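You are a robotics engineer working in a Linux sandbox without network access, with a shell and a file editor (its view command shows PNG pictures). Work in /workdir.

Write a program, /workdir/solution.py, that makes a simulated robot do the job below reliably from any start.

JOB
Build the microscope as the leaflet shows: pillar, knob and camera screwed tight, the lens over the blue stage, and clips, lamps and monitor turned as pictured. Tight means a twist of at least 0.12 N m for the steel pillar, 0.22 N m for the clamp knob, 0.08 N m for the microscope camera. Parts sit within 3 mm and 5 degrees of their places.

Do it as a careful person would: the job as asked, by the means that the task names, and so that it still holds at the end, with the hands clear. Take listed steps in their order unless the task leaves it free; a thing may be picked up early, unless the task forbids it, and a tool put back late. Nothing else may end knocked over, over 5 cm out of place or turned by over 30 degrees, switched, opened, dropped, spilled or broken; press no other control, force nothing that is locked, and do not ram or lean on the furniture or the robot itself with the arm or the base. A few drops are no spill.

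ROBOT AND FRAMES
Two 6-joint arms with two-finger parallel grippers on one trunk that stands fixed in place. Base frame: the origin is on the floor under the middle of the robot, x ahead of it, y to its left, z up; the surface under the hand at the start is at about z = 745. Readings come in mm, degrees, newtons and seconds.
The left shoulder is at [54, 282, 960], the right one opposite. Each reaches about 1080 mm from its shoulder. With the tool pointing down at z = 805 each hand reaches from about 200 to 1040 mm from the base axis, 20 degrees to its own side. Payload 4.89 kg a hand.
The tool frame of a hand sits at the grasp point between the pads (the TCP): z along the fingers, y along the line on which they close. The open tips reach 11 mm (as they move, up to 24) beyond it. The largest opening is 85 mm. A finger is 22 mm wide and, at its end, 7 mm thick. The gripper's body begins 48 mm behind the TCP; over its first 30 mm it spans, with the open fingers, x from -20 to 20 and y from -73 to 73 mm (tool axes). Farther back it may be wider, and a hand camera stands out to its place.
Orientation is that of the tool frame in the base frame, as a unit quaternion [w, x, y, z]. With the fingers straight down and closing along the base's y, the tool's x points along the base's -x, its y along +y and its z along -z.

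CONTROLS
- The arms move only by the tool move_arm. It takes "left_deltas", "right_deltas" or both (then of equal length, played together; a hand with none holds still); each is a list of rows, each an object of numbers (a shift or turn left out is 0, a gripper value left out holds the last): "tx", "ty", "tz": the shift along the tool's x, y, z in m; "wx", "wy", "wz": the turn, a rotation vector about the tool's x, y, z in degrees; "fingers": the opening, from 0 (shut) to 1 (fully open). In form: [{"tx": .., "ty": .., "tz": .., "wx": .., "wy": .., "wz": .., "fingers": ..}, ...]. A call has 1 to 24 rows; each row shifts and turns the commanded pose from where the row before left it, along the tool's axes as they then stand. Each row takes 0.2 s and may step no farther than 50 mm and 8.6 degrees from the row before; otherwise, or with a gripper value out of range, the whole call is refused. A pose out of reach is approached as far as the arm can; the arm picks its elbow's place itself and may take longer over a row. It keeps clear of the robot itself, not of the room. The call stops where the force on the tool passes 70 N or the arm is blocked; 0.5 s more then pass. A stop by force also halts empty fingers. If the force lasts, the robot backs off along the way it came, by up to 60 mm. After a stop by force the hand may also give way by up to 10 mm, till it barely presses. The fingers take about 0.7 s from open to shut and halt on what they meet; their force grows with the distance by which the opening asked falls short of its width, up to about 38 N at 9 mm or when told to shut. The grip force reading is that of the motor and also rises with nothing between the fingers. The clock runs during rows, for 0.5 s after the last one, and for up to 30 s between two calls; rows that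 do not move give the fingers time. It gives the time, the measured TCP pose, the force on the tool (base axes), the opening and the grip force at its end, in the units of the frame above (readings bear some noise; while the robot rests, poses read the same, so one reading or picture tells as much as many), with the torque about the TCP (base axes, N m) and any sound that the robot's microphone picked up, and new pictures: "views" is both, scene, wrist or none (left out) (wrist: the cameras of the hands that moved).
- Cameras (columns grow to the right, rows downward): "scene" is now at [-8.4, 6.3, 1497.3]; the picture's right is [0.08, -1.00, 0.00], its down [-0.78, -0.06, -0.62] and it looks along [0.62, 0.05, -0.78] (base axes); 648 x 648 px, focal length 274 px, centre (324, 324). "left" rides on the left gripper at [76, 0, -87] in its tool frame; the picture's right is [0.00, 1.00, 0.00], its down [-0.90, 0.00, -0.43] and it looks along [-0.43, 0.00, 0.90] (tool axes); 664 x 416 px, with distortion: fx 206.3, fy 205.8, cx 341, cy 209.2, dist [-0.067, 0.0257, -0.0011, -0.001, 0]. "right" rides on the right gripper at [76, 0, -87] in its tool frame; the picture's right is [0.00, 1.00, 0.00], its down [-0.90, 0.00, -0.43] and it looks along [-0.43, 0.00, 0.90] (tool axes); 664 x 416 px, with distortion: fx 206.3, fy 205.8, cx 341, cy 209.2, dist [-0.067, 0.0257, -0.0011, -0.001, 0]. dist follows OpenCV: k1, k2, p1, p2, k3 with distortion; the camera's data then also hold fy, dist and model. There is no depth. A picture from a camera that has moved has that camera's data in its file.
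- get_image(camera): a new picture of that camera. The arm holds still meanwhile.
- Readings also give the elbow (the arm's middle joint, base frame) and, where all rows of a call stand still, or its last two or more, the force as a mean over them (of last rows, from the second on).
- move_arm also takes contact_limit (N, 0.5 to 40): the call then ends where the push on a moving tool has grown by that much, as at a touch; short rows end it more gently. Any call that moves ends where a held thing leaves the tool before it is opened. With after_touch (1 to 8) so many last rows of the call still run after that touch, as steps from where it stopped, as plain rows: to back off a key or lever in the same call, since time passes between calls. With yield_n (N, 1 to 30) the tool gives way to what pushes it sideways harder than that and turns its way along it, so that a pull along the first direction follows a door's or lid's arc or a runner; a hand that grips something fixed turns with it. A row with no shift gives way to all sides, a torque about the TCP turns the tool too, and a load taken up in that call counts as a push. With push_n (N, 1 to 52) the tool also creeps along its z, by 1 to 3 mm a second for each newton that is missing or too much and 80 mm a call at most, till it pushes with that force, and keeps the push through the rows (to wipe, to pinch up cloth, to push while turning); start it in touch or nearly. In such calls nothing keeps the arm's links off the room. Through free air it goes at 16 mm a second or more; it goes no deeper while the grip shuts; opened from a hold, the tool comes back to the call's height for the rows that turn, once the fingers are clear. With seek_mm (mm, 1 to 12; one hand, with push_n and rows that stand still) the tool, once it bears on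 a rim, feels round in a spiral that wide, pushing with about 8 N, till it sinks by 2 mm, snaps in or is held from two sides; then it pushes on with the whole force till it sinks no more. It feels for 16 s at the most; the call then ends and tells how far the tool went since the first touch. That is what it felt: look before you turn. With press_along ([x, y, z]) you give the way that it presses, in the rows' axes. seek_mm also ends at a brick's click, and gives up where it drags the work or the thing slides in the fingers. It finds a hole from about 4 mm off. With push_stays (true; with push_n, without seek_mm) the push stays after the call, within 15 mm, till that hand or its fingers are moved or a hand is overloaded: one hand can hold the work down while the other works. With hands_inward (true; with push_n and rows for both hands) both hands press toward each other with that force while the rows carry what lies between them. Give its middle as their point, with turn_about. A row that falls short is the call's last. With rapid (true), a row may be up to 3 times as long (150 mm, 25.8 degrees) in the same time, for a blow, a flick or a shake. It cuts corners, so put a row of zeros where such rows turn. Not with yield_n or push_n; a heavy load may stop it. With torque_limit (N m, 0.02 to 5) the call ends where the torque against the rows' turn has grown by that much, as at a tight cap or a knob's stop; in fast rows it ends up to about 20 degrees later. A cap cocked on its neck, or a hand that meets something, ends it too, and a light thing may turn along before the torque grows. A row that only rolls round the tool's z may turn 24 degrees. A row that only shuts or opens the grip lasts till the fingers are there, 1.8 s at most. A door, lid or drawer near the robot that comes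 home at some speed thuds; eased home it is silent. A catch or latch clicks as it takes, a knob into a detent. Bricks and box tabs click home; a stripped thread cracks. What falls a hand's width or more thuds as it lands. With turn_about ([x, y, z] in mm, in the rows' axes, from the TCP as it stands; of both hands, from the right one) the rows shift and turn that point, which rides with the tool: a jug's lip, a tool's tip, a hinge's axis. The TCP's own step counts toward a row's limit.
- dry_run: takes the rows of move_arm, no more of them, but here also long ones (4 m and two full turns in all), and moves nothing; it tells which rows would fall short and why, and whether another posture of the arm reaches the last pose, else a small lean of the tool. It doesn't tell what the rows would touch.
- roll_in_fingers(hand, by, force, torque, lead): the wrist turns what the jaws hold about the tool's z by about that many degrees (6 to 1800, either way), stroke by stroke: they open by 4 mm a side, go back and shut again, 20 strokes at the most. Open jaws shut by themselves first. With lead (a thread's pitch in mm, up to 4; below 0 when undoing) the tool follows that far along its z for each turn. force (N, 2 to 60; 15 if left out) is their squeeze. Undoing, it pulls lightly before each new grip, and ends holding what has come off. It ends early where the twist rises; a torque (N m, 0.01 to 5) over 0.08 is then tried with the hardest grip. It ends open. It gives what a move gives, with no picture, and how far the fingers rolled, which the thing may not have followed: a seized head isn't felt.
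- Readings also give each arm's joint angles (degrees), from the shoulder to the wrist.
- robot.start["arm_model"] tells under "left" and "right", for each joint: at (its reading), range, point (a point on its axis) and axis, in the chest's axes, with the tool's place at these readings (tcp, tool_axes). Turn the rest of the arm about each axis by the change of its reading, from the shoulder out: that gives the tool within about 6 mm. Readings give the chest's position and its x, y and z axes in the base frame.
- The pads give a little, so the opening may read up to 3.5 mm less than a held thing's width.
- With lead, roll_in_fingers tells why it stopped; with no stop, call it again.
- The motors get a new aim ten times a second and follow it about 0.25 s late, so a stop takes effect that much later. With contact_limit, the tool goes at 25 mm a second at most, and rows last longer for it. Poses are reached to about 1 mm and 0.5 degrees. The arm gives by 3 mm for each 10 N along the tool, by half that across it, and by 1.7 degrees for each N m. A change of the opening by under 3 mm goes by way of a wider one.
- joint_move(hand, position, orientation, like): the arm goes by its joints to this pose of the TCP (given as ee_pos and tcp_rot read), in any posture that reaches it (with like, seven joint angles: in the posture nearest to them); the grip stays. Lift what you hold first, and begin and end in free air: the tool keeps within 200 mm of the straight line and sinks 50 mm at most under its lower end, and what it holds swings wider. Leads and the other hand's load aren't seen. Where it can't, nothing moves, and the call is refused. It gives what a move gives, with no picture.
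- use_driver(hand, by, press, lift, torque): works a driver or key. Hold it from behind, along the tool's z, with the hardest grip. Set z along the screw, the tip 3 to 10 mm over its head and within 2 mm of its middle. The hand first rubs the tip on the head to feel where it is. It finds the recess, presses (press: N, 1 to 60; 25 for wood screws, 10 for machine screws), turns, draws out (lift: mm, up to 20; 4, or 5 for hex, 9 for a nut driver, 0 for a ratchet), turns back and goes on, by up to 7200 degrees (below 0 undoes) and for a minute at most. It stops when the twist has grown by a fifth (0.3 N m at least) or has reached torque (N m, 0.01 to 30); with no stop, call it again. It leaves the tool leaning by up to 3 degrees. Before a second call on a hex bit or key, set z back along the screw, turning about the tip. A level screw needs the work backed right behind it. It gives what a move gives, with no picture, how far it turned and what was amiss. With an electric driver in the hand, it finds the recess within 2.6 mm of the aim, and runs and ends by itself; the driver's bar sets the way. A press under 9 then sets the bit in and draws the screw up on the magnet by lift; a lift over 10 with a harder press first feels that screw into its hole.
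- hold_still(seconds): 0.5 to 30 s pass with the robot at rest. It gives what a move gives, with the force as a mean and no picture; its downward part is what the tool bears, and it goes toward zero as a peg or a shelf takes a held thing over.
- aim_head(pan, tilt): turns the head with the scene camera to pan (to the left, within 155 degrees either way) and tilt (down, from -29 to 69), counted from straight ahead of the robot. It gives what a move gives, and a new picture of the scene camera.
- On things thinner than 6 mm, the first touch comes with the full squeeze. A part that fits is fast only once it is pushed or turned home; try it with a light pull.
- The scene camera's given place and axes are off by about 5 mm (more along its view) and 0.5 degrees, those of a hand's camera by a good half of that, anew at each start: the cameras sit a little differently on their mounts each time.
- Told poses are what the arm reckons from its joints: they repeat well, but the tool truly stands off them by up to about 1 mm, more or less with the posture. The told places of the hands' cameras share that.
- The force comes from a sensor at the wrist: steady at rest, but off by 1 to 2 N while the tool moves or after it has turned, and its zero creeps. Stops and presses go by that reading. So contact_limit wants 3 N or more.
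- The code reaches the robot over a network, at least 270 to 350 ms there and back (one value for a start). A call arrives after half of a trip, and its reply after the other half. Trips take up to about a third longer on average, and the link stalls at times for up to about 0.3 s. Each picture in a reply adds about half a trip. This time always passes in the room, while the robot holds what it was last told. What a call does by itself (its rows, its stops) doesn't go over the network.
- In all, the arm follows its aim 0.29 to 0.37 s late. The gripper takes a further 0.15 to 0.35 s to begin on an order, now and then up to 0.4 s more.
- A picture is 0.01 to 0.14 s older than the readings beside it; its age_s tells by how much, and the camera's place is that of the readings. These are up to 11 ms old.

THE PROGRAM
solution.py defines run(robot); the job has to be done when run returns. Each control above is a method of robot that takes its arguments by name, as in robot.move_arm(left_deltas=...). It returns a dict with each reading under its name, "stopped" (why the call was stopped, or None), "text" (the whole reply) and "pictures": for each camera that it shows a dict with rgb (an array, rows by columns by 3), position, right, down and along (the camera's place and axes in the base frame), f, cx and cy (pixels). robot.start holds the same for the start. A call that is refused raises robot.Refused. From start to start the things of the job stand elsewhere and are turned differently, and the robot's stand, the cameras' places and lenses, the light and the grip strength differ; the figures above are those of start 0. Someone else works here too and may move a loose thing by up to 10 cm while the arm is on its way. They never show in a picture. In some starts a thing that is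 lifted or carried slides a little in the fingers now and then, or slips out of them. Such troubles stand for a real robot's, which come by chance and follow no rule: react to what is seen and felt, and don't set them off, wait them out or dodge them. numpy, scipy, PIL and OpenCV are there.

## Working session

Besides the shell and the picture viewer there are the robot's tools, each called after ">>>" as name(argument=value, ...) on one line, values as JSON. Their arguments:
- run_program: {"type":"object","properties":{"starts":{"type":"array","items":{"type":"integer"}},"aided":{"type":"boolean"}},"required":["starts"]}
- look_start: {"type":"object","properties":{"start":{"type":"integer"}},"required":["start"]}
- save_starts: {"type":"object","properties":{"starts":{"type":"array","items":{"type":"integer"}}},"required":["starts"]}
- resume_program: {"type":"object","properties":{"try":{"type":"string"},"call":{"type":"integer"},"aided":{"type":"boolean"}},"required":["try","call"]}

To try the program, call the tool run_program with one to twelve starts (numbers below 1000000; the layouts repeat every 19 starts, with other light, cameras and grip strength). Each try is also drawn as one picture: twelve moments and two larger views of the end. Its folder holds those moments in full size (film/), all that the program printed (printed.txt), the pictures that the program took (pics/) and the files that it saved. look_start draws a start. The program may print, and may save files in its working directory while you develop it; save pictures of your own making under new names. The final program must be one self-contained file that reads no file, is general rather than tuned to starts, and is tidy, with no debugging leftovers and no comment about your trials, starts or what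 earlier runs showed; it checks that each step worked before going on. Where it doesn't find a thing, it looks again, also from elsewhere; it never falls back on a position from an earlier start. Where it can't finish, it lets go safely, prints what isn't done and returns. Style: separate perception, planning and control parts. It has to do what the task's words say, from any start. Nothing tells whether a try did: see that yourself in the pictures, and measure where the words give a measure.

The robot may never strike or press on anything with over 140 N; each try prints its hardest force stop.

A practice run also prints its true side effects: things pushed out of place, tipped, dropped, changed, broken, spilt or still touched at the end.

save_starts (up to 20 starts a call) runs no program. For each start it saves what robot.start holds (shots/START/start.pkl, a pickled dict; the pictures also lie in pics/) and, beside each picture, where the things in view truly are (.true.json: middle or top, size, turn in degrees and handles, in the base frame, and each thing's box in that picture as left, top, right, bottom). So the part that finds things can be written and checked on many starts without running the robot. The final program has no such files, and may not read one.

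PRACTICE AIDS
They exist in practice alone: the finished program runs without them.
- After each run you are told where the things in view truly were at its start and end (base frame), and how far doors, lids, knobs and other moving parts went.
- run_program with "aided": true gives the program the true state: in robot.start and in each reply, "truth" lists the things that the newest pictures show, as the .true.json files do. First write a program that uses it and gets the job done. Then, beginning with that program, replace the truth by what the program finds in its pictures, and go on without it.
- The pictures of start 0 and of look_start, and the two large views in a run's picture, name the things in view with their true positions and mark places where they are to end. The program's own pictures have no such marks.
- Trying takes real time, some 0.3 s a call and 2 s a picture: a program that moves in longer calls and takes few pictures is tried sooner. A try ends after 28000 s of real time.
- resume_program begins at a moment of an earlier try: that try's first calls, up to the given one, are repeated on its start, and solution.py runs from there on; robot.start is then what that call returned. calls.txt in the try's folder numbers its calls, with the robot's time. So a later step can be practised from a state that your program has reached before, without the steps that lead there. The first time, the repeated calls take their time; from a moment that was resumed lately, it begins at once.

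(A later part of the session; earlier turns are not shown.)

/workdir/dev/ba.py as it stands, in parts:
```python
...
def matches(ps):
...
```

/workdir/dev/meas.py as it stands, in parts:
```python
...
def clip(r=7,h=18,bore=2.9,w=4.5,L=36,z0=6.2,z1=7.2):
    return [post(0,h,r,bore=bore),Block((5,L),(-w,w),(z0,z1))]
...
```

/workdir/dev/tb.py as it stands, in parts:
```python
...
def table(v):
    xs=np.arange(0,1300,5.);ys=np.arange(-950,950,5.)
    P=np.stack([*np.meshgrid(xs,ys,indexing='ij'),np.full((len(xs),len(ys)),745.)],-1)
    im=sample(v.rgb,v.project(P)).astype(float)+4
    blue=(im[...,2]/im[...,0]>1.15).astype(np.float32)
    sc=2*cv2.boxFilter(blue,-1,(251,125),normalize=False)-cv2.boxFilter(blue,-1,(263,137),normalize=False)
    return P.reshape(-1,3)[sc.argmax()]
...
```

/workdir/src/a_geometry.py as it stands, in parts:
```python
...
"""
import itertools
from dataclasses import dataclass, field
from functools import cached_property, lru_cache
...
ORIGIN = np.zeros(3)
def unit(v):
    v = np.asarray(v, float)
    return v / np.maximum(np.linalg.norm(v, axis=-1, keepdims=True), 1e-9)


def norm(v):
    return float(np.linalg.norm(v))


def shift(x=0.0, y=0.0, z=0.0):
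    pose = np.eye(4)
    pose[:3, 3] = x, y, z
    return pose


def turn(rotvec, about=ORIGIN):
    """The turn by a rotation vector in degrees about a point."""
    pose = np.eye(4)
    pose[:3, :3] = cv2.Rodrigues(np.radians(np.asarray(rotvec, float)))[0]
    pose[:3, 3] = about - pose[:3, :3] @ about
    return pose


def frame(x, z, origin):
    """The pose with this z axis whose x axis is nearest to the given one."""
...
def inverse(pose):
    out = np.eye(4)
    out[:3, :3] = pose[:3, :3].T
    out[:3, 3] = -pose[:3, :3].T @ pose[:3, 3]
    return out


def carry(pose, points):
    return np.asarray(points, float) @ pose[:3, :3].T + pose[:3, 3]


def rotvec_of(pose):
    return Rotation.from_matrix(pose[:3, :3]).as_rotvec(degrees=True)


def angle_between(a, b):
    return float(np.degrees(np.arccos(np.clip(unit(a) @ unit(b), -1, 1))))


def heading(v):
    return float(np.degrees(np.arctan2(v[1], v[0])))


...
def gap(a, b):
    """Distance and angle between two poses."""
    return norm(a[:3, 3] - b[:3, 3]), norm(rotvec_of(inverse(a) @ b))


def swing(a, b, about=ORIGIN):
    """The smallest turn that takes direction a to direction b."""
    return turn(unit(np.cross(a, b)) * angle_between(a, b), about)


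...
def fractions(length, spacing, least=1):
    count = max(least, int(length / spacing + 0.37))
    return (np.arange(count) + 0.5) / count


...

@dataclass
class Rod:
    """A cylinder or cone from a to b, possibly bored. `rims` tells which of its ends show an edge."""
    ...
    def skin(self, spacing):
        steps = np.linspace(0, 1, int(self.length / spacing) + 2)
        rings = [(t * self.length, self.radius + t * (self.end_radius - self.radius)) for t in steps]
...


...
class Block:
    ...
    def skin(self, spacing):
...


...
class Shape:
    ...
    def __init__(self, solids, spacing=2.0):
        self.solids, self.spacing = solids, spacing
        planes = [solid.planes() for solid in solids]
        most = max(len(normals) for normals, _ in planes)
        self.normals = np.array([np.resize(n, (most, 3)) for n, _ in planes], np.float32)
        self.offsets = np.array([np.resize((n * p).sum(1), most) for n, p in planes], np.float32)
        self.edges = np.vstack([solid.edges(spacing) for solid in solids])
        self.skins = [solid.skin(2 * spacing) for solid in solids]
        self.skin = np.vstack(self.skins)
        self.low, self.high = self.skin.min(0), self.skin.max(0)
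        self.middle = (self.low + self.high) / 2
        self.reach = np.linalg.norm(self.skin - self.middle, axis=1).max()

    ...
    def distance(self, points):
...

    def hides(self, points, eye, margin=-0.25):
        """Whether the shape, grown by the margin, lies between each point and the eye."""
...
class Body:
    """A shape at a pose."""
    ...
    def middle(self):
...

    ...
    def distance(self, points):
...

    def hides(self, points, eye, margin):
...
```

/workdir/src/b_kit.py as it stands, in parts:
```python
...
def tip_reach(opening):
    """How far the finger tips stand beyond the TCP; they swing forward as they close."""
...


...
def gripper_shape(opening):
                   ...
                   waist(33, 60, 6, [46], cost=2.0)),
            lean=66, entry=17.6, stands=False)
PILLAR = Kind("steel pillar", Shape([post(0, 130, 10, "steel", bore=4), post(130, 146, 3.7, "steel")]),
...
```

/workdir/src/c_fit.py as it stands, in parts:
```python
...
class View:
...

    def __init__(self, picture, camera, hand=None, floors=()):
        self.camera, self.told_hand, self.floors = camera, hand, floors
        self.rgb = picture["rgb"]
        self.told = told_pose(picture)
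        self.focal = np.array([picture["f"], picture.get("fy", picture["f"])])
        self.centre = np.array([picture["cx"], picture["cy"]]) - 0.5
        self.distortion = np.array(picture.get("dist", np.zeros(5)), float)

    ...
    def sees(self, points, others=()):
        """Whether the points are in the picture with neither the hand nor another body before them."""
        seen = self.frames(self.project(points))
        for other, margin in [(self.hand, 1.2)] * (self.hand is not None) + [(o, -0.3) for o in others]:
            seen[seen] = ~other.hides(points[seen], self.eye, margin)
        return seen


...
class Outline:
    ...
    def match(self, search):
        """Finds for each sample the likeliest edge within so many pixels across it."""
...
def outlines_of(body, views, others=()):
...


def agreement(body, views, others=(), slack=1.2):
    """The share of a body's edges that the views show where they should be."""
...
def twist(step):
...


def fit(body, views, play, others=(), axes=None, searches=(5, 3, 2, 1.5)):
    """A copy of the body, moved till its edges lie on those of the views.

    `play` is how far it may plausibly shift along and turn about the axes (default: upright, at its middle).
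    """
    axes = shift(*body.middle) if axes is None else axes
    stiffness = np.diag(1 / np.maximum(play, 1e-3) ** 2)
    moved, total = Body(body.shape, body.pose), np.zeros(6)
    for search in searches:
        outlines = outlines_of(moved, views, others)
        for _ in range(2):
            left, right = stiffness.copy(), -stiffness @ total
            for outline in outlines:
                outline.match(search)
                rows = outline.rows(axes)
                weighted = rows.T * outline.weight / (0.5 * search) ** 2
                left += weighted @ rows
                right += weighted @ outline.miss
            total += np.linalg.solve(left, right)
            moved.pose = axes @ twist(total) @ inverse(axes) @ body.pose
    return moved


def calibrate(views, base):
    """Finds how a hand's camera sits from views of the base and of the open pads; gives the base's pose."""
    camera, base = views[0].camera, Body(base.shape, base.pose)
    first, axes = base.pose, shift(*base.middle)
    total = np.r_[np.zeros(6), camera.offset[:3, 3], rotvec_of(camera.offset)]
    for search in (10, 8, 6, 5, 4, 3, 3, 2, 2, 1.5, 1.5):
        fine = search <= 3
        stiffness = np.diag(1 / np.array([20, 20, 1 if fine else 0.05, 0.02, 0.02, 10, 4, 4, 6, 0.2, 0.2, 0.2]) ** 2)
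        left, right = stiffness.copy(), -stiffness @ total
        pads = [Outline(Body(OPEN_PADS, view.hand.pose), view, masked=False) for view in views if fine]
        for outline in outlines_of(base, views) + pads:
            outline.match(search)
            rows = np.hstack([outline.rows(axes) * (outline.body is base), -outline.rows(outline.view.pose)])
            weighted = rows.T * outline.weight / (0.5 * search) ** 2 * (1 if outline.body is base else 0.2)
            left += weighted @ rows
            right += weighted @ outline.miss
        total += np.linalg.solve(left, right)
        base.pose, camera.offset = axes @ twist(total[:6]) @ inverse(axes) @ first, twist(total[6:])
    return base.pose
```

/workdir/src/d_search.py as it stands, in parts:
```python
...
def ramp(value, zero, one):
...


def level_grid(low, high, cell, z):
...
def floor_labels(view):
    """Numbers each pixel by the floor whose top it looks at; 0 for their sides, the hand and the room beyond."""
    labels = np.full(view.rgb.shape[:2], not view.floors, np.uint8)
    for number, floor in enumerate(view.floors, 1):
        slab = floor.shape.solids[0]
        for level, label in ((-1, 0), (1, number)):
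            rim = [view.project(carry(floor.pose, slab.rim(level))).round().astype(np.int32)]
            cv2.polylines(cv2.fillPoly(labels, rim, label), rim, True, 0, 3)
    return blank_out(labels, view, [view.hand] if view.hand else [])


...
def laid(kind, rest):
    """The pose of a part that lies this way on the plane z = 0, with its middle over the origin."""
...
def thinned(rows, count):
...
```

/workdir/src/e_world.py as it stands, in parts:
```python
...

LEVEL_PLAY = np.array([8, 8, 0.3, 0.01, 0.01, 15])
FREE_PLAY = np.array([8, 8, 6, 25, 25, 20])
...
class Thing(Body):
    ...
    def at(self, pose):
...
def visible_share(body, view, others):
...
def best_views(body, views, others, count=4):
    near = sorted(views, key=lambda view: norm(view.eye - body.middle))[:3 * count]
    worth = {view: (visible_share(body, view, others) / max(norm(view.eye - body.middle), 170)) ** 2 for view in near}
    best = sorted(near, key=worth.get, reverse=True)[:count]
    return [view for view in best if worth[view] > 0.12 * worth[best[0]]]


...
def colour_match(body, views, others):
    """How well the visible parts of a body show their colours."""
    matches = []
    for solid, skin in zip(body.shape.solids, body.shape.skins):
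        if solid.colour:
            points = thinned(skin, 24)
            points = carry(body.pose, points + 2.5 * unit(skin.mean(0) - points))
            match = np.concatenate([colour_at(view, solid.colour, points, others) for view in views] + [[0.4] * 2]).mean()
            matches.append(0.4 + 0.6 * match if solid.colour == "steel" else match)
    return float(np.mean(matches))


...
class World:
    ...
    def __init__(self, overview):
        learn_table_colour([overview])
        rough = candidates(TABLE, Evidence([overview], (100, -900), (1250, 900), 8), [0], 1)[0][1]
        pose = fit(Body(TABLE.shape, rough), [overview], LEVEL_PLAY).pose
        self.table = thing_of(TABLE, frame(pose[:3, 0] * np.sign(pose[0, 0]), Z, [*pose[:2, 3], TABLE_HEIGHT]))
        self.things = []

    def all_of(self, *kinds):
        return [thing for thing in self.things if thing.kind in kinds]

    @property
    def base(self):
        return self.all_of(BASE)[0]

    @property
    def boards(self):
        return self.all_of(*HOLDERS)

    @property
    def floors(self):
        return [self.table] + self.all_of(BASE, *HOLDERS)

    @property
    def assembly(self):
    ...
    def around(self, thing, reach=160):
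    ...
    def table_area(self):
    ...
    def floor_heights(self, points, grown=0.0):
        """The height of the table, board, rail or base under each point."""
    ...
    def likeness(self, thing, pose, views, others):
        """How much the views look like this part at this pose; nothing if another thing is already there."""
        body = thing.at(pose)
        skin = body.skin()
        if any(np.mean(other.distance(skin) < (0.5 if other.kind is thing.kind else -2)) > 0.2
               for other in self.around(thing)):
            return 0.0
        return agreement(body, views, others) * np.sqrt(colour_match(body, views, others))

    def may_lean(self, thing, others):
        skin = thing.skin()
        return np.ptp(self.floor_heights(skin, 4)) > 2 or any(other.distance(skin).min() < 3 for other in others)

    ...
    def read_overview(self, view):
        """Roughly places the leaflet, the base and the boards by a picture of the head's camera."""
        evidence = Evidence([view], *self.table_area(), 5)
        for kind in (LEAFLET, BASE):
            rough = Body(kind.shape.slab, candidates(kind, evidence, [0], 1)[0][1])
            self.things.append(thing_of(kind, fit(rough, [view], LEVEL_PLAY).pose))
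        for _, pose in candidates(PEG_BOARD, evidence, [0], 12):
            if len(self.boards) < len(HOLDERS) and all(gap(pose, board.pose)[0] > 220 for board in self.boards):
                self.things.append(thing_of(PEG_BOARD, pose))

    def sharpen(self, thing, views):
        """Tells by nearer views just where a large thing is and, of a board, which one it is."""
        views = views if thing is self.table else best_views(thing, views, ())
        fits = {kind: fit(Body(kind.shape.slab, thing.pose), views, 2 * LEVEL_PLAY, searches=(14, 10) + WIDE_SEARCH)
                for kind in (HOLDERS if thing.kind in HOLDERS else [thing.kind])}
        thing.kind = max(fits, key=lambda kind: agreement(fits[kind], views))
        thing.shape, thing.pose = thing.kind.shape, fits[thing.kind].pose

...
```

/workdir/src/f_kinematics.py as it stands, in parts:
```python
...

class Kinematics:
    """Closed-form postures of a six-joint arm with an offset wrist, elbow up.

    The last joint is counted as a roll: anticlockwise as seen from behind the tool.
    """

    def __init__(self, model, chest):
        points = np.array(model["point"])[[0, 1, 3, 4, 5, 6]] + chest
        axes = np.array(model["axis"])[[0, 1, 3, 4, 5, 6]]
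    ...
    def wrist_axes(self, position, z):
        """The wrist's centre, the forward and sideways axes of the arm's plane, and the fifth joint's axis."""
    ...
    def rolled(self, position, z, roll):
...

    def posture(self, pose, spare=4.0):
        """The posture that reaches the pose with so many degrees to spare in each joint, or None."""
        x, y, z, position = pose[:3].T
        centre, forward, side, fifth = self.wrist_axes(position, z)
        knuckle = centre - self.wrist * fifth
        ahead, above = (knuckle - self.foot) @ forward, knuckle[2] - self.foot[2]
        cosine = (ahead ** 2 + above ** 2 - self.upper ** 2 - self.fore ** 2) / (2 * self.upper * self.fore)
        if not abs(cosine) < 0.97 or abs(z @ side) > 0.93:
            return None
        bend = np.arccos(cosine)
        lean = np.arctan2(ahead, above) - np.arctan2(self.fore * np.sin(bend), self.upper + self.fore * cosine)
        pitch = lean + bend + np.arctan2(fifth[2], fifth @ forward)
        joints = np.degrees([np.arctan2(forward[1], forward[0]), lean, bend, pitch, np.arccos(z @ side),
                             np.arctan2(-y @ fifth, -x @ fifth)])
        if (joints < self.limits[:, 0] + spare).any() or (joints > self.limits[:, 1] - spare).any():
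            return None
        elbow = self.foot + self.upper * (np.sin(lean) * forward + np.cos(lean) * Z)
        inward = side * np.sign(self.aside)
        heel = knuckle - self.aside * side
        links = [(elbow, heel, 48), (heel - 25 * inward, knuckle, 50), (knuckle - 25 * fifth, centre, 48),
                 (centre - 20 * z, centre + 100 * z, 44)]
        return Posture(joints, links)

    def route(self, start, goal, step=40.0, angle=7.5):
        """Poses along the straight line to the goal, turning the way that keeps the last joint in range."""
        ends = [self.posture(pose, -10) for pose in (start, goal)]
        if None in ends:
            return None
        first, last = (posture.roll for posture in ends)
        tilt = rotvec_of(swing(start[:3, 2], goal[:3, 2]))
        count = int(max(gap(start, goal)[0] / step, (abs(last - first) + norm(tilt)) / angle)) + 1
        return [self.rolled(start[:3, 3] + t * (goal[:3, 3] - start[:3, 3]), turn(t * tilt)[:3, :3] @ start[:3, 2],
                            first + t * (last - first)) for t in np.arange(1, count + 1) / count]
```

View /tmp/c.png

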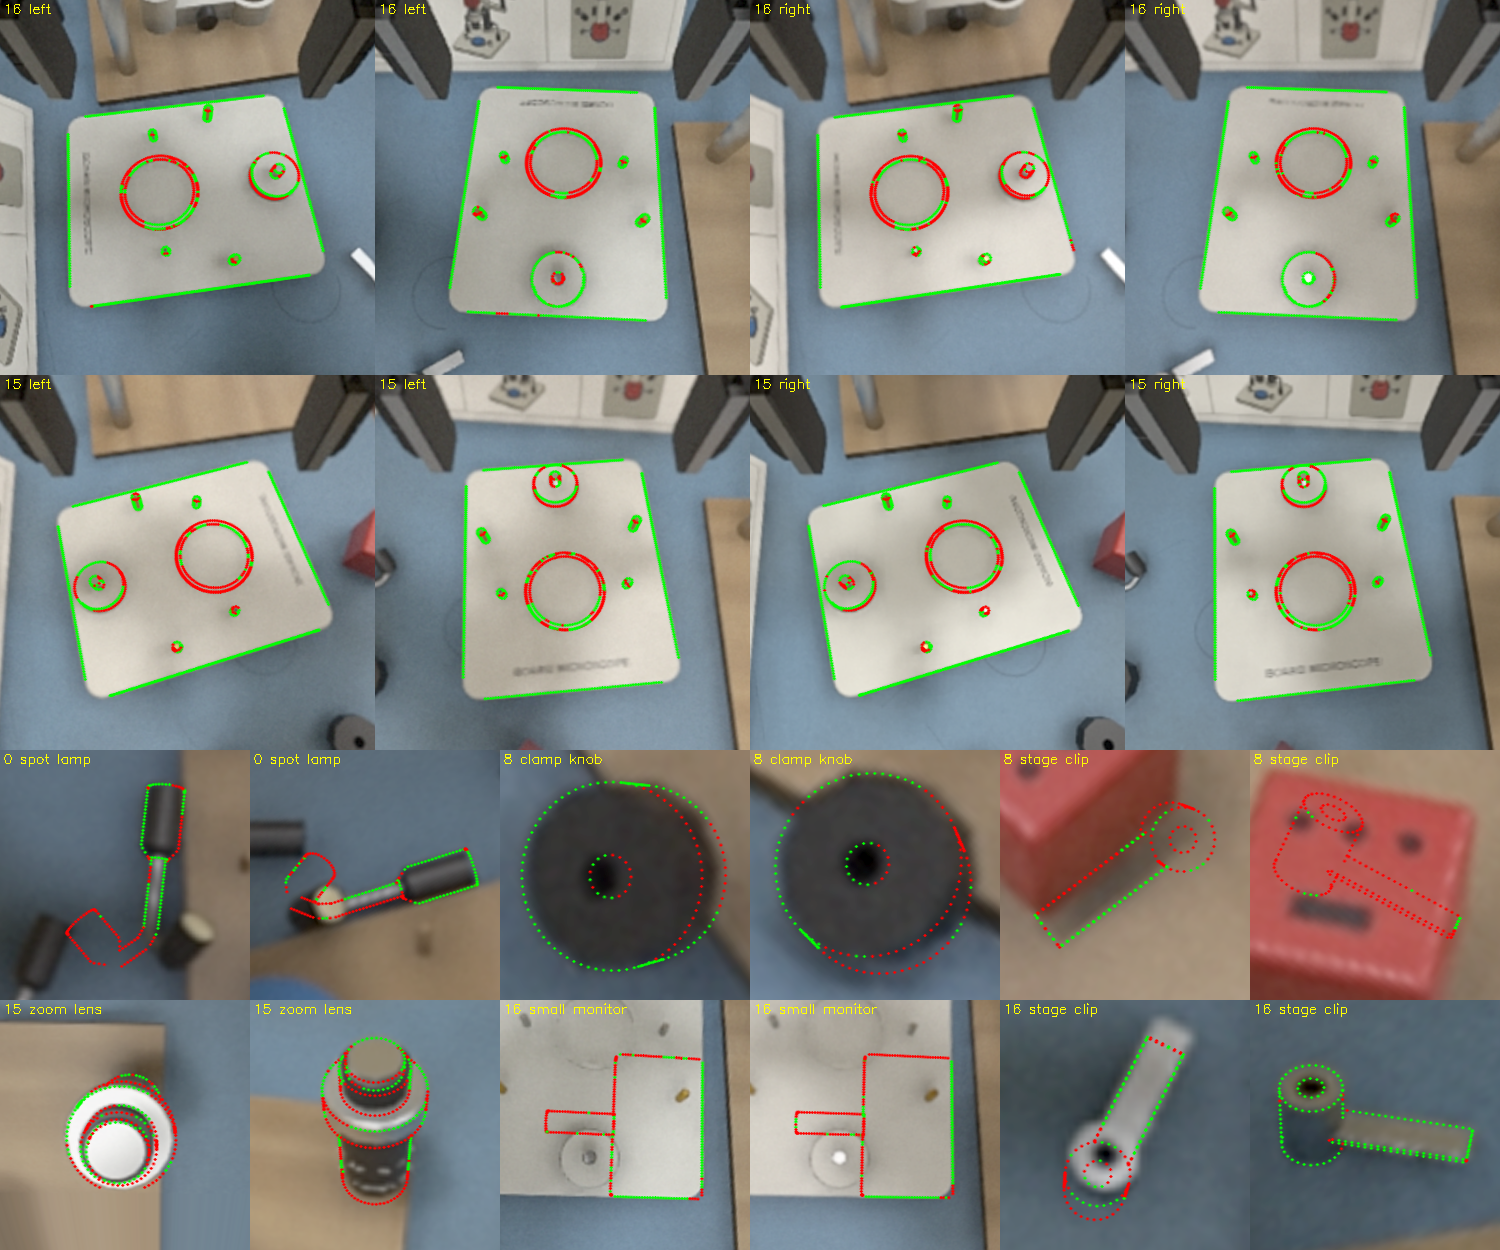

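```bash
cd /workdir && python3 - <<'E'
p='/workdir/src/e_world.py'; s=open(p).read()
a=s.index('        body = thing.at(pose)\n        skin = body.skin()'); b=s.index('    def may_lean')
s=s[:a]+'''        body, core = thing.at(pose), carry(pose, thing.shape.core)
        if any(np.mean(other.distance(core) < 0) > 0.25 for other in self.around(thing)):
            return 0.0
        shown = min(1, sum(visible_share(body, view, others) for view in views) / min(len(views) * 0.6, 1.5))
        return agreement(body, views, others) * np.sqrt(shown * colour_match(body, views, others))

'''+s[b:]
s=s.replace('''            matches.append(0.4 + 0.6 * match if solid.colour == "steel" else match)
    return float(np.mean(matches))''','''            matches.append(max(match, 0.3 if solid.colour == "steel" else 0.05))
    return float(np.exp(np.log(matches).mean()))''')
s=s.replace("if worth[view] > 0.12 * worth[best[0]]]","if worth[view] >= 0.12 * worth[best[0]]]")
s=s.replace("LEVEL_PLAY = np","FLOOR_PLAY = np.array([16, 16, 0.001, 0.001, 0.001, 20])\nLEVEL_PLAY = np").replace("2 * LEVEL_PLAY","FLOOR_PLAY").replace("[overview], LEVEL_PLAY","[overview], FLOOR_PLAY").replace("[view], LEVEL_PLAY","[view], FLOOR_PLAY")
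open(p,'w').write(s)
p='/workdir/src/a_geometry.py'; s=open(p).read()
s=s.replace("        self.low, self.high =","        self.core = np.vstack([(skin + skin.mean(0))[::3] / 2 for skin in self.skins])\n        self.low, self.high =")
open(p,'w').write(s)
p='/workdir/src/b_kit.py'; s=open(p).read()
s=s.replace("lean=66, entry=17.6, stands=False)","lean=66, entry=17.6, stands=False, twins=tuple(turn(angle * Z) for angle in (-135, 135, 180)))")
open(p,'w').write(s)
p='/workdir/src/c_fit.py'; s=open(p).read()
a=s.index('def fit('); b=s.index('def calibrate')
s=s[:a]+'''def motion_to_fit(bodies, views, play, others, axes, searches):
    """The motion that lays the edges of the bodies, moved as one, on those of the views.

    `play` is how far they may plausibly shift along and turn about the axes.
    """
    stiffness = np.diag(1 / np.maximum(play, 1e-3) ** 2)
    moved, total = [Body(body.shape, body.pose) for body in bodies], np.zeros(6)
    for count, search in enumerate(np.repeat(searches, 2)):
        if count % 4 == 0:
            outlines = [outline for body in moved
                        for outline in outlines_of(body, views, [*others, *(b for b in moved if b is not body)])]
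        left, right = stiffness.copy(), -stiffness @ total
        for outline in outlines:
            outline.match(search)
            rows = outline.rows(axes)
            weighted = rows.T * outline.weight / (0.5 * search) ** 2
            left += weighted @ rows
            right += weighted @ outline.miss
        total += np.linalg.solve(left, right)
        motion = axes @ twist(total) @ inverse(axes)
        for body, start in zip(moved, bodies):
            body.pose = motion @ start.pose
    return motion


def fit(body, views, play, others=(), axes=None, searches=(5, 3, 2, 1.5)):
    """A copy of the body, fitted to the views; unless other axes are given, they stand upright at its middle."""
    axes = shift(*body.middle) if axes is None else axes
    return Body(body.shape, motion_to_fit([body], views, play, others, axes, searches) @ body.pose)


'''+s[b:]
s=s.replace('''    def __init__(self, picture, camera, hand=None, floors=()):
        self.camera, self.told_hand, self.floors = camera, hand, floors''','''    def __init__(self, picture, camera, hand=None, floors=()):
        self.camera, self.told_hand, self.floors = camera, hand, floors
        self.load = None''')
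s=s.replace('''    @property
    def eye(self):''','''    @property
    def foreground(self):
        return [body for body in (self.hand, self.load) if body]

    @property
    def eye(self):''')
s=s.replace("[(self.hand, 1.2)] * (self.hand is not None) + [(o, -0.3) for o in others]","[(body, 1.2) for body in self.foreground] + [(body, -0.3) for body in others]")
open(p,'w').write(s)
p='/workdir/src/d_search.py'; s=open(p).read()
s=s.replace("[view.hand] if view.hand else []","view.foreground")
open(p,'w').write(s)
E
bash dev/find_all.sh; python3 -m cProfile -s tottime dev/t_find.py /tmp/x.png 5 | head -24 | cut -c1-130
```

```text
0 [  1.   -15.     0.52   0.6 ]  mo53 ar57 ca49 pl66 wa72 le48 sl71 pi53 kn55 la55 la40 cl75 cl57 [] 28s
1 [ 8.   -3.    0.49  0.66]  mo55 ar59 ca57 pl75 wa77 le46 sl63 pi59 kn63 la55 la51 cl68 cl67 [] 32s
2 [ 10.   -12.     0.48   0.51]  mo69 ar54 ca59 pl77 wa76 le49 sl60 pi52 kn48 la63 la55 cl65 cl59 [] 39s
3 [ -5.   -19.     0.45   0.58]  mo65 ar57 ca60 pl74 wa78 le50 sl71 pi62 kn62 la50 la52 cl73 cl64 [] 25s
4 [ 5.   -9.    0.45  0.46]  mo52 ar63 ca53 pl70 wa79 le52 sl65 pi53 kn61 la55 la60 cl68 cl60 [] 27s
5 [ 2.   -6.    0.56  0.45]  mo66 ar65 ca58 pl75 wa81 le46 sl67 pi59 kn63 la55 la48 cl68 cl57 [] 36s
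6 [-1.    6.    0.25  0.32]  mo55 ar63 ca55 pl69 wa68 le43 sl61 pi50 kn57 la47 la38 cl74 cl55 [] 35s
7 [-4.   -8.    0.38  0.47]  mo57 ar64 ca59 pl70 wa76 le50 sl62 pi55 kn57 la53 la63 cl76 cl69 [] 24s
   FAIL 8 clamp knob 3.2 tilt 29/42 dyaw 0 score 0.50
   FAIL 8 stage clip 384.1 tilt 34/90 dyaw 0 score 0.46
8 [-3.    5.    0.58  0.62]  mo54 ar60 ca55 pl63 wa76 le47 sl64 pi54 kn49 la53 la53 cl50 cl46 [] 44s
9 [-1.   13.    0.47  0.51]  mo52 ar67 ca49 pl63 wa77 le56 sl56 pi59 kn65 la50 la57 cl57 cl57 [] 30s
   FAIL 10 stage clip 0.6 tilt 16/23 dyaw -1 score 0.50
10 [ -3.   -11.     0.36   0.66]  mo53 ar45 ca43 pl61 wa66 le41 sl57 pi47 kn44 la56 la46 cl49 cl51 [] 38s
11 [  0.   -14.     0.47   0.77]  mo67 ar59 ca57 pl76 wa78 le41 sl59 pi53 kn53 la53 la57 cl74 cl74 [] 25s
12 [-4.    2.    0.22  0.74]  mo64 ar60 ca58 pl70 wa77 le52 sl68 pi61 kn62 la64 la55 cl75 cl64 [] 24s
13 [  5.   -10.     0.5    0.65]  mo61 ar58 ca45 pl67 wa73 le52 sl63 pi49 kn61 la57 la52 cl53 cl63 [] 34s
14 [-5.   -1.    0.4   0.77]  mo58 ar66 ca63 pl74 wa75 le52 sl69 pi56 kn58 la61 la50 cl63 cl70 [] 23s
   FAIL 15 zoom lens 3.1 tilt 0/0 dyaw 0 score 0.43
   FAIL 15 stage clip 571.4 tilt 0/0 dyaw -9 score 0.39
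15 [-4.   -8.    0.35  0.68]  mo64 ar50 ca58 pl70 wa70 le42 sl66 pi60 kn59 la56 la52 cl66 cl38 [] 46s
   FAIL 16 small monitor 5.8 tilt 4/0 dyaw 0 score 0.43
   FAIL 16 stage plate 3.3 tilt 2/0 dyaw 0 score 0.50
   FAIL 16 stage clip 3.1 tilt 0/0 dyaw 1 score 0.54
16 [ -1.   -17.     0.33   0.58]  mo43 ar46 ca45 pl49 wa55 le47 sl50 pi48 kn50 la54 la41 cl69 cl53 [] 34s
17 [ 2.   -7.    0.48  0.79]  mo57 ar58 ca60 pl70 wa74 le40 sl65 pi53 kn65 la57 la48 cl64 cl71 [] 25s
18 [ -5.   -14.     0.41   0.8 ]  mo56 ar61 ca55 pl63 wa70 le53 sl71 pi54 kn58 la50 la49 cl55 cl56 [] 24s
5 [ 2.   -6.    0.56  0.45]  mo66 ar65 ca58 pl75 wa81 le46 sl67 pi59 kn63 la55 la48 cl68 cl57 [] 35s
         10524837 function calls (10508547 primitive calls) in 35.205 seconds

   Ordered by: internal time

   ncalls  tottime  percall  cumtime  percall filename:lineno(function)
       17    5.554    0.327   12.540    0.738 d_search.py:144(candidates)
    32870    5.502    0.000    5.502    0.000 {remap}
   312426    2.477    0.000    2.477    0.000 {method 'reduce' of 'numpy.ufunc' objects}
    13516    2.099    0.000   10.267    0.001 c_fit.py:118(match)
    38297    1.667    0.000    3.206    0.000 c_fit.py:48(project)
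    17937    1.075    0.000    1.851    0.000 a_geometry.py:249(hides)
      478    0.978    0.002    6.080    0.013 d_search.py:99(layer)
   154194    0.842    0.000    0.930    0.000 a_geometry.py:63(carry)
     4534    0.779    0.000    1.061    0.000 c_fit.py:109(clearness)
    50029    0.727    0.000    2.423    0.000 numeric.py:1556(cross)
    18050    0.717    0.000    3.467    0.000 c_fit.py:98(place)
   303417    0.590    0.000    0.927    0.000 numeric.py:1420(normalize_axis_tuple)
     6509    0.588    0.000    0.588    0.000 {resize}
   144237    0.582    0.000    1.282    0.000 _linalg.py:2623(norm)
   169250    0.457    0.000    0.457    0.000 {method 'astype' of 'numpy.ndarray' objects}
    37169    0.442    0.000    0.481    0.000 a_geometry.py:242(heights)
   151707    0.416    0.000    1.531    0.000 numeric.py:1482(moveaxis)
      357    0.395    0.001    1.233    0.003 c_fit.py:74(slopes_of)
```

```bash
cd /workdir && python3 - <<'E'
p='/workdir/src/f_kinematics.py'; s=open(p).read()
a=s.index('    def route(')
s=s[:a]+'''    def route(self, start, goal, step, angle=7.0):
        """Poses along the straight line to the goal, closer together at both ends.

        The tool turns the way that keeps the last joint in range.
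        """
        first, last = self.roll_of(start), self.roll_of(goal)
        tilt = rotvec_of(swing(start[:3, 2], goal[:3, 2]))
        pan = angle_between(*(self.wrist_axes(pose[:3, 3], pose[:3, 2])[3] for pose in (start, goal)))
        count = int(max(gap(start, goal)[0] / step, (abs(last - first) + norm(tilt) + pan) / angle)) + 1
        shares = np.r_[0.15, 0.45, np.arange(1, count), count - 0.45, count - 0.15, count] / count
        return [self.rolled(start[:3, 3] + t * (goal[:3, 3] - start[:3, 3]), turn(t * tilt)[:3, :3] @ start[:3, 2],
                            first + t * (last - first)) for t in shares]
'''
a=s.index('@dataclass\nclass Posture'); b=s.index('class Kinematics')
s=s[:a]+s[b:]
a=s.index('    def posture('); b=s.index('    def route(')
s=s[:a]+'''    def roll_of(self, pose):
        return heading(-self.wrist_axes(pose[:3, 3], pose[:3, 2])[3] @ pose[:3, :2])

    def links(self, pose, spare=3.0):
        """Balls (centre, radius) that cover forearm and wrist; None unless each joint has so many degrees to spare."""
        z = pose[:3, 2]
        centre, forward, side, fifth = self.wrist_axes(pose[:3, 3], z)
        knuckle = centre - self.wrist * fifth
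        ahead, above = (knuckle - self.foot) @ forward, knuckle[2] - self.foot[2]
        cosine = (ahead ** 2 + above ** 2 - self.upper ** 2 - self.fore ** 2) / (2 * self.upper * self.fore)
        if not abs(cosine) < 0.97 or abs(z @ side) > 0.93:
            return None
        bend = np.arccos(cosine)
        lean = np.arctan2(ahead, above) - np.arctan2(self.fore * np.sin(bend), self.upper + self.fore * cosine)
        pitch = lean + bend + np.arctan2(fifth[2], fifth @ forward)
        joints = np.r_[heading(forward), np.degrees([lean, bend, pitch, np.arccos(z @ side)]), self.roll_of(pose)]
        if (joints < self.limits[:, 0] + spare).any() or (joints > self.limits[:, 1] - spare).any():
            return None
        elbow = self.foot + self.upper * (np.sin(lean) * forward + np.cos(lean) * Z)
        heel = knuckle - self.aside * side
        links = [(elbow, heel, 48, 10), (heel - 15 * side * np.sign(self.aside), knuckle, 50, 5),
                 (knuckle - 25 * fifth, centre, 48, 5), (centre - 20 * z, centre + 75 * z, 44, 4)]
        return np.vstack([np.linspace([*a, radius], [*b, radius], count) for a, b, radius, count in links])

'''+s[b:]
open(p,'w').write(s)
E
cat > src/g_paths.py <<'E'


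# ======================================================================================
# Planning: free space, paths and viewpoints
# ======================================================================================

ROOMY = 12.0        # clearance beyond which more is no better
CEILING = TABLE_HEIGHT + 430


def pointing_down(position, yaw=0.0):
    return shift(*position) @ turn(yaw * Z) @ POINTING_DOWN


def balls(points, radius):
    return np.column_stack([points, np.broadcast_to(radius, len(points))])


@lru_cache(maxsize=None)
def hand_balls(opening):
    """The hand's skin in the tool's frame, with a margin that grows from the finger tips to the wrist."""
    points = np.vstack([gripper_shape(opening).skin, WRIST.skin])
    points = points[(points[:, 2] > -25) | (np.arange(len(points)) % 3 == 0)]
    return balls(points, 5 * ramp(points[:, 2], -10, -110))


class Space:
    """The free space for one arm: above the table, off the walls and between the bodies."""

    def __init__(self, kinematics, table, bodies):
        self.kinematics, self.table = kinematics, table
        self.boxes = [(body, skin.min(0), skin.max(0)) for body in bodies for skin in [body.skin()]]

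    def room_for(self, points, radii):
        local = carry(inverse(self.table.pose), points)
        walls = self.table.shape.high[:2] + WALL_GAP
        room = min(ROOMY, *((free - radii).min() for free in (local[:, 2], *(walls - local[:, :2]).T)))
        lows, highs = points.T - radii, points.T + radii
        lowest, highest = lows.min(1), highs.max(1)
        for body, low, high in self.boxes:
            if np.maximum(low - highest, lowest - high).max() < room:
                near = ((highs > low[:, None] - room) & (lows < high[:, None] + room)).all(0)
                room = (body.distance(points[near]) - radii[near]).min(initial=room)
        return room

    def room(self, tool, carried):
        """The least clearance of the arm and of the balls that its tool carries."""
        links = self.kinematics.links(tool)
        if links is None:
            return -np.inf
        return min(self.room_for(links[:, :3], links[:, 3]), self.room_for(carry(tool, carried[:, :3]), carried[:, 3]))

    def is_clear(self, corners, carried, margin, leaving=False):
        """Whether the way by these corners keeps the margin; when leaving a tight place, it may gain it bit by bit."""
        at_start = min(self.room(corners[0], carried) - 0.6, 0.5 * margin) if leaving else margin
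        for a, b in zip(corners, corners[1:]):
            for pose in self.kinematics.route(a, b, 8 if leaving else 16, 12):
                gained = 0.012 * margin * max(0.0, norm(pose[:3, 3] - corners[0][:3, 3]) - 25)
                if not self.room(pose, carried) > min(margin, at_start + gained):
                    return False
        return True

    def way_out(self, tool, carried, margin):
        """Corners from the pose to one from which the tool can rise: itself, or a step aside from what overhangs."""
        steps = [ORIGIN] + [carry(turn(bearing * Z), (length, 0, rise))
                            for rise in (22, 5) for length in (35, 80) for bearing in range(0, 360, 45)]
        for step in steps:
            corners = [tool, shift(z=step[2]) @ tool, shift(*step) @ tool] if step.any() else [tool]
            climb = np.clip(TABLE_HEIGHT + 230 - tool[2, 3], 1, 160)
            if self.is_clear(corners + [shift(z=climb) @ corners[-1]], carried, margin, leaving=True):
                return corners
        return None

    def path(self, start, goal, carried):
        """The corners of a clear path that goes up, across and down, or None."""
        for margin in (10, 3):
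            out, back = self.way_out(start, carried, margin), self.way_out(goal, carried, margin)
            if not (out and back):
                continue
            for height in np.arange(max(out[-1][2, 3], back[-1][2, 3]), CEILING, 30):
                a, b = (shift(z=height - pose[2, 3]) @ pose for pose in (out[-1], back[-1]))
                open_air = pointing_down((max(self.table.pose[0, 3] - 170, 450), (a[1, 3] + b[1, 3]) / 2, height))
                for across in ([a, b], [a, open_air, b]):
                    if self.is_clear(across, carried, margin):
                        return out[1:] + across + back[::-1]
        return None


def viewpoints(space, carried, body, screens, eyes, start):
    """Poses of the tool for a close look at a body, best first: unhidden, near, and unlike the earlier eyes."""
    points, options = carry(body.pose, thinned(body.shape.skin, 23)), []
    for yaw, height, back in itertools.product(range(0, 360, 30), (75, 115, 165, 230, 300), (0, 45)):
        tool = pointing_down((*body.middle[:2], points[:, 2].max() + height), yaw) @ shift(x=-back)
        eye = carry(tool, HAND_CAMERA)
        hidden = np.any([other.hides(points, eye, -0.3) for other in screens], axis=0).mean()
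        alike = max((ramp(angle_between(eye - body.middle, other - body.middle), 45, 0) for other in eyes), default=0)
        rolling = abs(space.kinematics.roll_of(tool) - 0.7 * space.kinematics.roll_of(start))
        options.append((height / 150 + back / 200 + 4 * hidden + 2 * alike + rolling / 300, tool))
    return (tool for _, tool in sorted(options, key=lambda option: option[0])
            if abs(space.kinematics.roll_of(tool)) < 165 and space.room(tool, carried) >= ROOMY)
E
cat > src/h_holds.py <<'E'


# ======================================================================================
# Planning: how to hold a part and where to take it
# ======================================================================================

MOST_TILT = 63      # of the tool from the vertical
GRAZING = 0.2       # the least clearance of the fingers


@dataclass(eq=False)
class Hold:
    tool: np.ndarray    # the tool's pose in the part's frame
    width: int
    contact: float      # the length of the part that lies between the pads
    cost: float

    @property
    def lean(self):
        return angle_between(self.tool[:3, 2], -Z)


@dataclass(eq=False)
class Station:
    """A pose of the part at which the hand takes or leaves it, and how far the fingers open there."""
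    pose: np.ndarray
    opening: int
    cost: float


@dataclass(eq=False)
class Transfer:
    arm: object
    hold: Hold
    take: Station = None
    leave: Station = None


def tilt_cost(tool):
    tilt = angle_between(tool[:3, 2], -Z)
    return 0.6 * (tilt / 45) ** 2 if tilt <= MOST_TILT else np.inf


def approaches(grip, pose):
    """The closing and pointing directions of the tool that suit a grip of a part at this pose."""
    axis = pose[:3, :3] @ grip.axis
    level = unit(np.cross(axis, Z)) if abs(axis[2]) < 0.995 else pose[:3, 1]
    first, step = (level, 15) if grip.across is None else (pose[:3, :3] @ grip.across, 180)
    for closing in (carry(turn(angle * axis), first) for angle in range(0, 360, step)):
        for pointing in (carry(turn(angle * closing), -axis) for angle in range(0, 360, 15)):
            if abs(closing[2]) < 0.55 and -pointing[2] > np.cos(np.radians(MOST_TILT)):
                yield closing, pointing


def holds_of(thing, grips, world):
    """All ways to pinch a part by these grips with the finger tips above what it lies on."""
    holds, back = [], inverse(thing.pose)
    for grip in grips:
        a, axis, tip = carry(thing.pose, grip.a), thing.pose[:3, :3] @ grip.axis, tip_reach(grip.width)
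        line = a + np.outer(fractions(grip.length, 0.5) * grip.length, axis)
        tips = np.array([(x, side * (grip.width / 2 + y), tip) for x in np.linspace(-1, 1, 5) * PAD_HALF_WIDTH
                         for side in (-1, 1) for y in (0, PAD_THICKNESS + 4)])
        for closing, pointing in approaches(grip, thing.pose):
            sideways = norm(np.cross(pointing, axis))
            first = frame(np.cross(closing, pointing), pointing, a + pointing * (9 * sideways - tip))
            for rank, spot in enumerate(grip.spots):
                ends = carry(first, tips) + spot * axis
                sunk = max(0.0, (world.floor_heights(ends, 0.5) + 1.0 - ends[:, 2]).max())
                rise = unit(Z - axis * axis[2]) if abs(axis[2]) < 0.5 else -pointing
                tool = shift(*(spot * axis + rise * sunk / rise[2])) @ first
                x, _, z = carry(inverse(tool), line).T
                between_pads = (np.abs(x) < PAD_HALF_WIDTH - sideways) & (z < tip - sideways) & (z > tip - PAD_LENGTH)
                contact = grip.length * between_pads.mean()
                if contact > min(0.3 * grip.length, 3.5):
                    cost = (grip.cost + 0.12 * rank + 0.5 * sideways + 2.5 * abs(closing[2]) + tilt_cost(tool)
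                            + 2.5 * ramp(contact, min(grip.length, 14), 0))
                    if thing.kind.balance:
                        lever = carry(thing.pose, thing.kind.balance) - line[between_pads].mean(0)
                        cost += 0.5 * (np.cross(lever, Z) @ closing / 30) ** 2
                    holds.append(Hold(back @ tool, grip.width, contact, cost))
    return holds


def standoff(hold, shape):
    """How far the tool backs off from a hold to be clear of the part."""
    return float(np.clip(tip_reach(hold.width) - carry(inverse(hold.tool), shape.skin)[:, 2].min() + 14, 40, 110))


def station(space, part, hold):
    """How the hand can come to, or go from, this hold on the part; None if there is no room."""
    tool, shut = part.pose @ hold.tool, hand_balls(hold.width)
    if (abs(space.kinematics.roll_of(tool)) > 160 or space.room(tool, shut) < GRAZING
            or part.distance(carry(tool, shut[:, :3])).min() < -1.2):
        return None
    options = []
    for spare, cost in ((12, 0.0), (7, 0.5)):
        hand = hand_balls(hold.width + spare)
        for back in (0, 5, 12, 25, standoff(hold, part.shape)):
            pose = tool @ shift(z=-back)
            room = space.room(pose, hand)
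            if room < GRAZING or part.distance(carry(pose, hand[:, :3])).min() < 2:
                break
            cost += 0.5 * ramp(room, min(1 + 0.5 * back, 8), 0)
        else:
            options.append(Station(part.pose, hold.width + spare, cost))
            if cost < 0.5:
                break
    return min(options, key=lambda option: option.cost, default=None)


def transfers(thing, holds, spaces, goals_for):
    """Ways to take a thing to one of its goals, cheapest first; the costly checks are put off as long as possible.

    `spaces` gives each arm's free space and cost, `goals_for` the costs and poses of the goals for an arm and a hold.
    """
    order, queue = itertools.count(), []

    def push(cost, plan, goal=None):
        if np.isfinite(cost):
            heapq.heappush(queue, (cost, next(order), plan, goal))

    for arm, hold in itertools.product(spaces, holds):
        push(spaces[arm][1] + hold.cost, Transfer(arm, hold))
    while queue:
        cost, _, plan, goal = heapq.heappop(queue)
        space, hold = spaces[plan.arm][0], plan.hold
        if plan.leave:
            yield cost, plan
        elif plan.take:
            leave = station(space, thing.at(goal), hold)
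            if leave:
                push(cost + leave.cost, replace(plan, leave=leave))
        elif take := station(space, thing, hold):
            roll = space.kinematics.roll_of(thing.pose @ hold.tool)
            for extra, goal in goals_for(plan.arm, hold):
                rolling = abs(space.kinematics.roll_of(goal @ hold.tool) - roll) + abs(roll) / 2
                push(cost + take.cost + extra + tilt_cost(goal @ hold.tool) + rolling / 900, replace(plan, take=take), goal)


def flip_for(kind, hold):
    """The turn that puts the held end of a reversible part on top."""
    return turn(180 * X, kind.shape.middle * Z) if kind.reversible and hold.lean > 90 else UPRIGHT


def lean_when_built(kind, hold):
    return min(hold.lean, 180 - hold.lean) if kind.reversible else hold.lean


def seat_goals(world, thing, slot):
    """Poses in which a part may go on its seat. One that has to point a certain way can be turned there afterwards."""
    kind, seat = thing.kind, world.seat(slot)
    others = [other for other in world.things if other is not thing and other.kind not in (BASE, PILLAR, slot.host)]
    goals = [(1.2 + abs(yaw) / 120 if yaw and slot.slack else 0.0, seat @ turn(yaw * Z)) for yaw in range(-180, 180, 15)]
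    goals = [(cost, pose) for cost, pose in goals
             if all(other.distance(carry(pose, kind.shape.skin[::3])).min() > -1.5 for other in others) or not cost]
    return lambda arm, hold: [(cost, pose @ flip_for(kind, hold)) for cost, pose in goals]


def free_spots(world, thing, count=5):
    """Level, roomy places near a part on which to set it down, with their costs."""
    low, high = world.table_area()
    spots = level_grid(low + (110, 200, 0), high - (130, 200, 0), 20, 0).reshape(-1, 3)
    radius = thing.shape.reach + 8
    spots[:, 2] = world.floor_heights(spots, radius)
    spots = spots[(spots[:, 2] - world.floor_heights(spots, -radius) < 1) & (spots[:, 2] < TABLE_HEIGHT + 14)]
    skins = np.vstack([other.skin()[::5] for other in world.things if other is not thing])
    room = cKDTree(skins[skins[:, 2] > TABLE_HEIGHT + 12, :2]).query(spots[:, :2])[0] - radius
    costs = np.linalg.norm(spots - thing.middle, axis=1) / 500 + 1.5 * ramp(room, 70, 0) + ramp(spots[:, 0], 480, 300)
    chosen = []
    for index in np.argsort(costs):
        if room[index] > 5 and len(chosen) < count and all(norm(spots[index] - spot) > 70 for _, spot in chosen):
            chosen.append((costs[index], spots[index]))
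    return chosen


def rest_goals(world, thing):
    """Poses in which to set a part down so that it can be taken again with a better hold: upright, if it can be."""
    kind, spots = thing.kind, free_spots(world, thing)
    rests = [(0.0, UPRIGHT)] * kind.stands + [(3.5 * kind.stands, rest) for rest in kind.rests if abs(rest[2, 2]) < 0.5]
    yaws = [turn(yaw * Z) for yaw in range(0, 360, 30)]
    rests = [(cost, laid(kind, rest)) for cost, rest in rests]

    def goals_for(arm, hold):
        flip = flip_for(kind, hold)
        return [(cost + extra, shift(*spot) @ yaw @ rest @ flip) for cost, rest in rests
                if np.isfinite(tilt_cost(rest @ flip @ hold.tool)) for extra, spot in spots for yaw in yaws]

    return goals_for


def arc(pose, angle, step=3.0):
    """The poses of a part as it turns about its own axis."""
    return [pose @ turn(part * Z) for part in np.linspace(0, angle, int(abs(angle) / step) + 3)[1:]]


def can_sweep(space, tools, carried):
    rolls = [space.kinematics.roll_of(tool) for tool in tools]
    return np.abs(np.diff(rolls)).max() < 30 and all(space.room(tool, carried) > GRAZING for tool in tools)
E
sed -i 's/^import itertools/import heapq\nimport itertools/; s/^from dataclasses import dataclass, field/from dataclasses import dataclass, field, replace/' src/a_geometry.py
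grep -h -A3 "^#### .*\(roll_in\|seek\|dry_run\|push_n\|torque_limit\)" runs/*/replies.txt | grep -v "^clock\|^left_\|^right_\|^--" | sed 's/[0-9]\+/N/g' | sort | uniq -c | sort -rn | cut -c1-330 | head -40
```

```text
     14 #### N roll_in_fingers {'hand': 'right', 'by': N, 'force': N, 'torque': N.N, 'lead': N.N}
      6 #### N move_arm {'right_deltas': 'N rows', 'push_n': N, 'push_stays': True, 'torque_limit': N.N, 'views': 'none'}
      4 #### N move_arm {'right_deltas': 'N rows', 'push_n': N, 'torque_limit': N.N}
      3 #### N move_arm {'right_deltas': 'N rows', 'push_n': N, 'push_stays': True}
      3 #### N move_arm {'right_deltas': 'N rows', 'push_n': N, 'push_stays': True, 'torque_limit': N.N, 'views': 'wrist'}
      2 #### N move_arm {'right_deltas': 'N rows', 'push_n': N, 'seek_mm': N}
      2 #### N move_arm {'left_deltas': 'N rows', 'push_n': N}
      2 #### N dry_run {'left_deltas': 'N rows'}
      1 taken
      1 left hand would fall short: row N, N (row N: the arm would meet the other arm; short by N.N mm and N.N degrees; no clear posture reaches the last pose from here)
      1 every row is in reach
      1 #### N move_arm {'right_deltas': 'N rows', 'push_n': N}
      1 #### N move_arm {'left_deltas': 'N rows', 'push_n': N, 'seek_mm': N}
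      1 #### N get_image {'camera': 'scene'}
```

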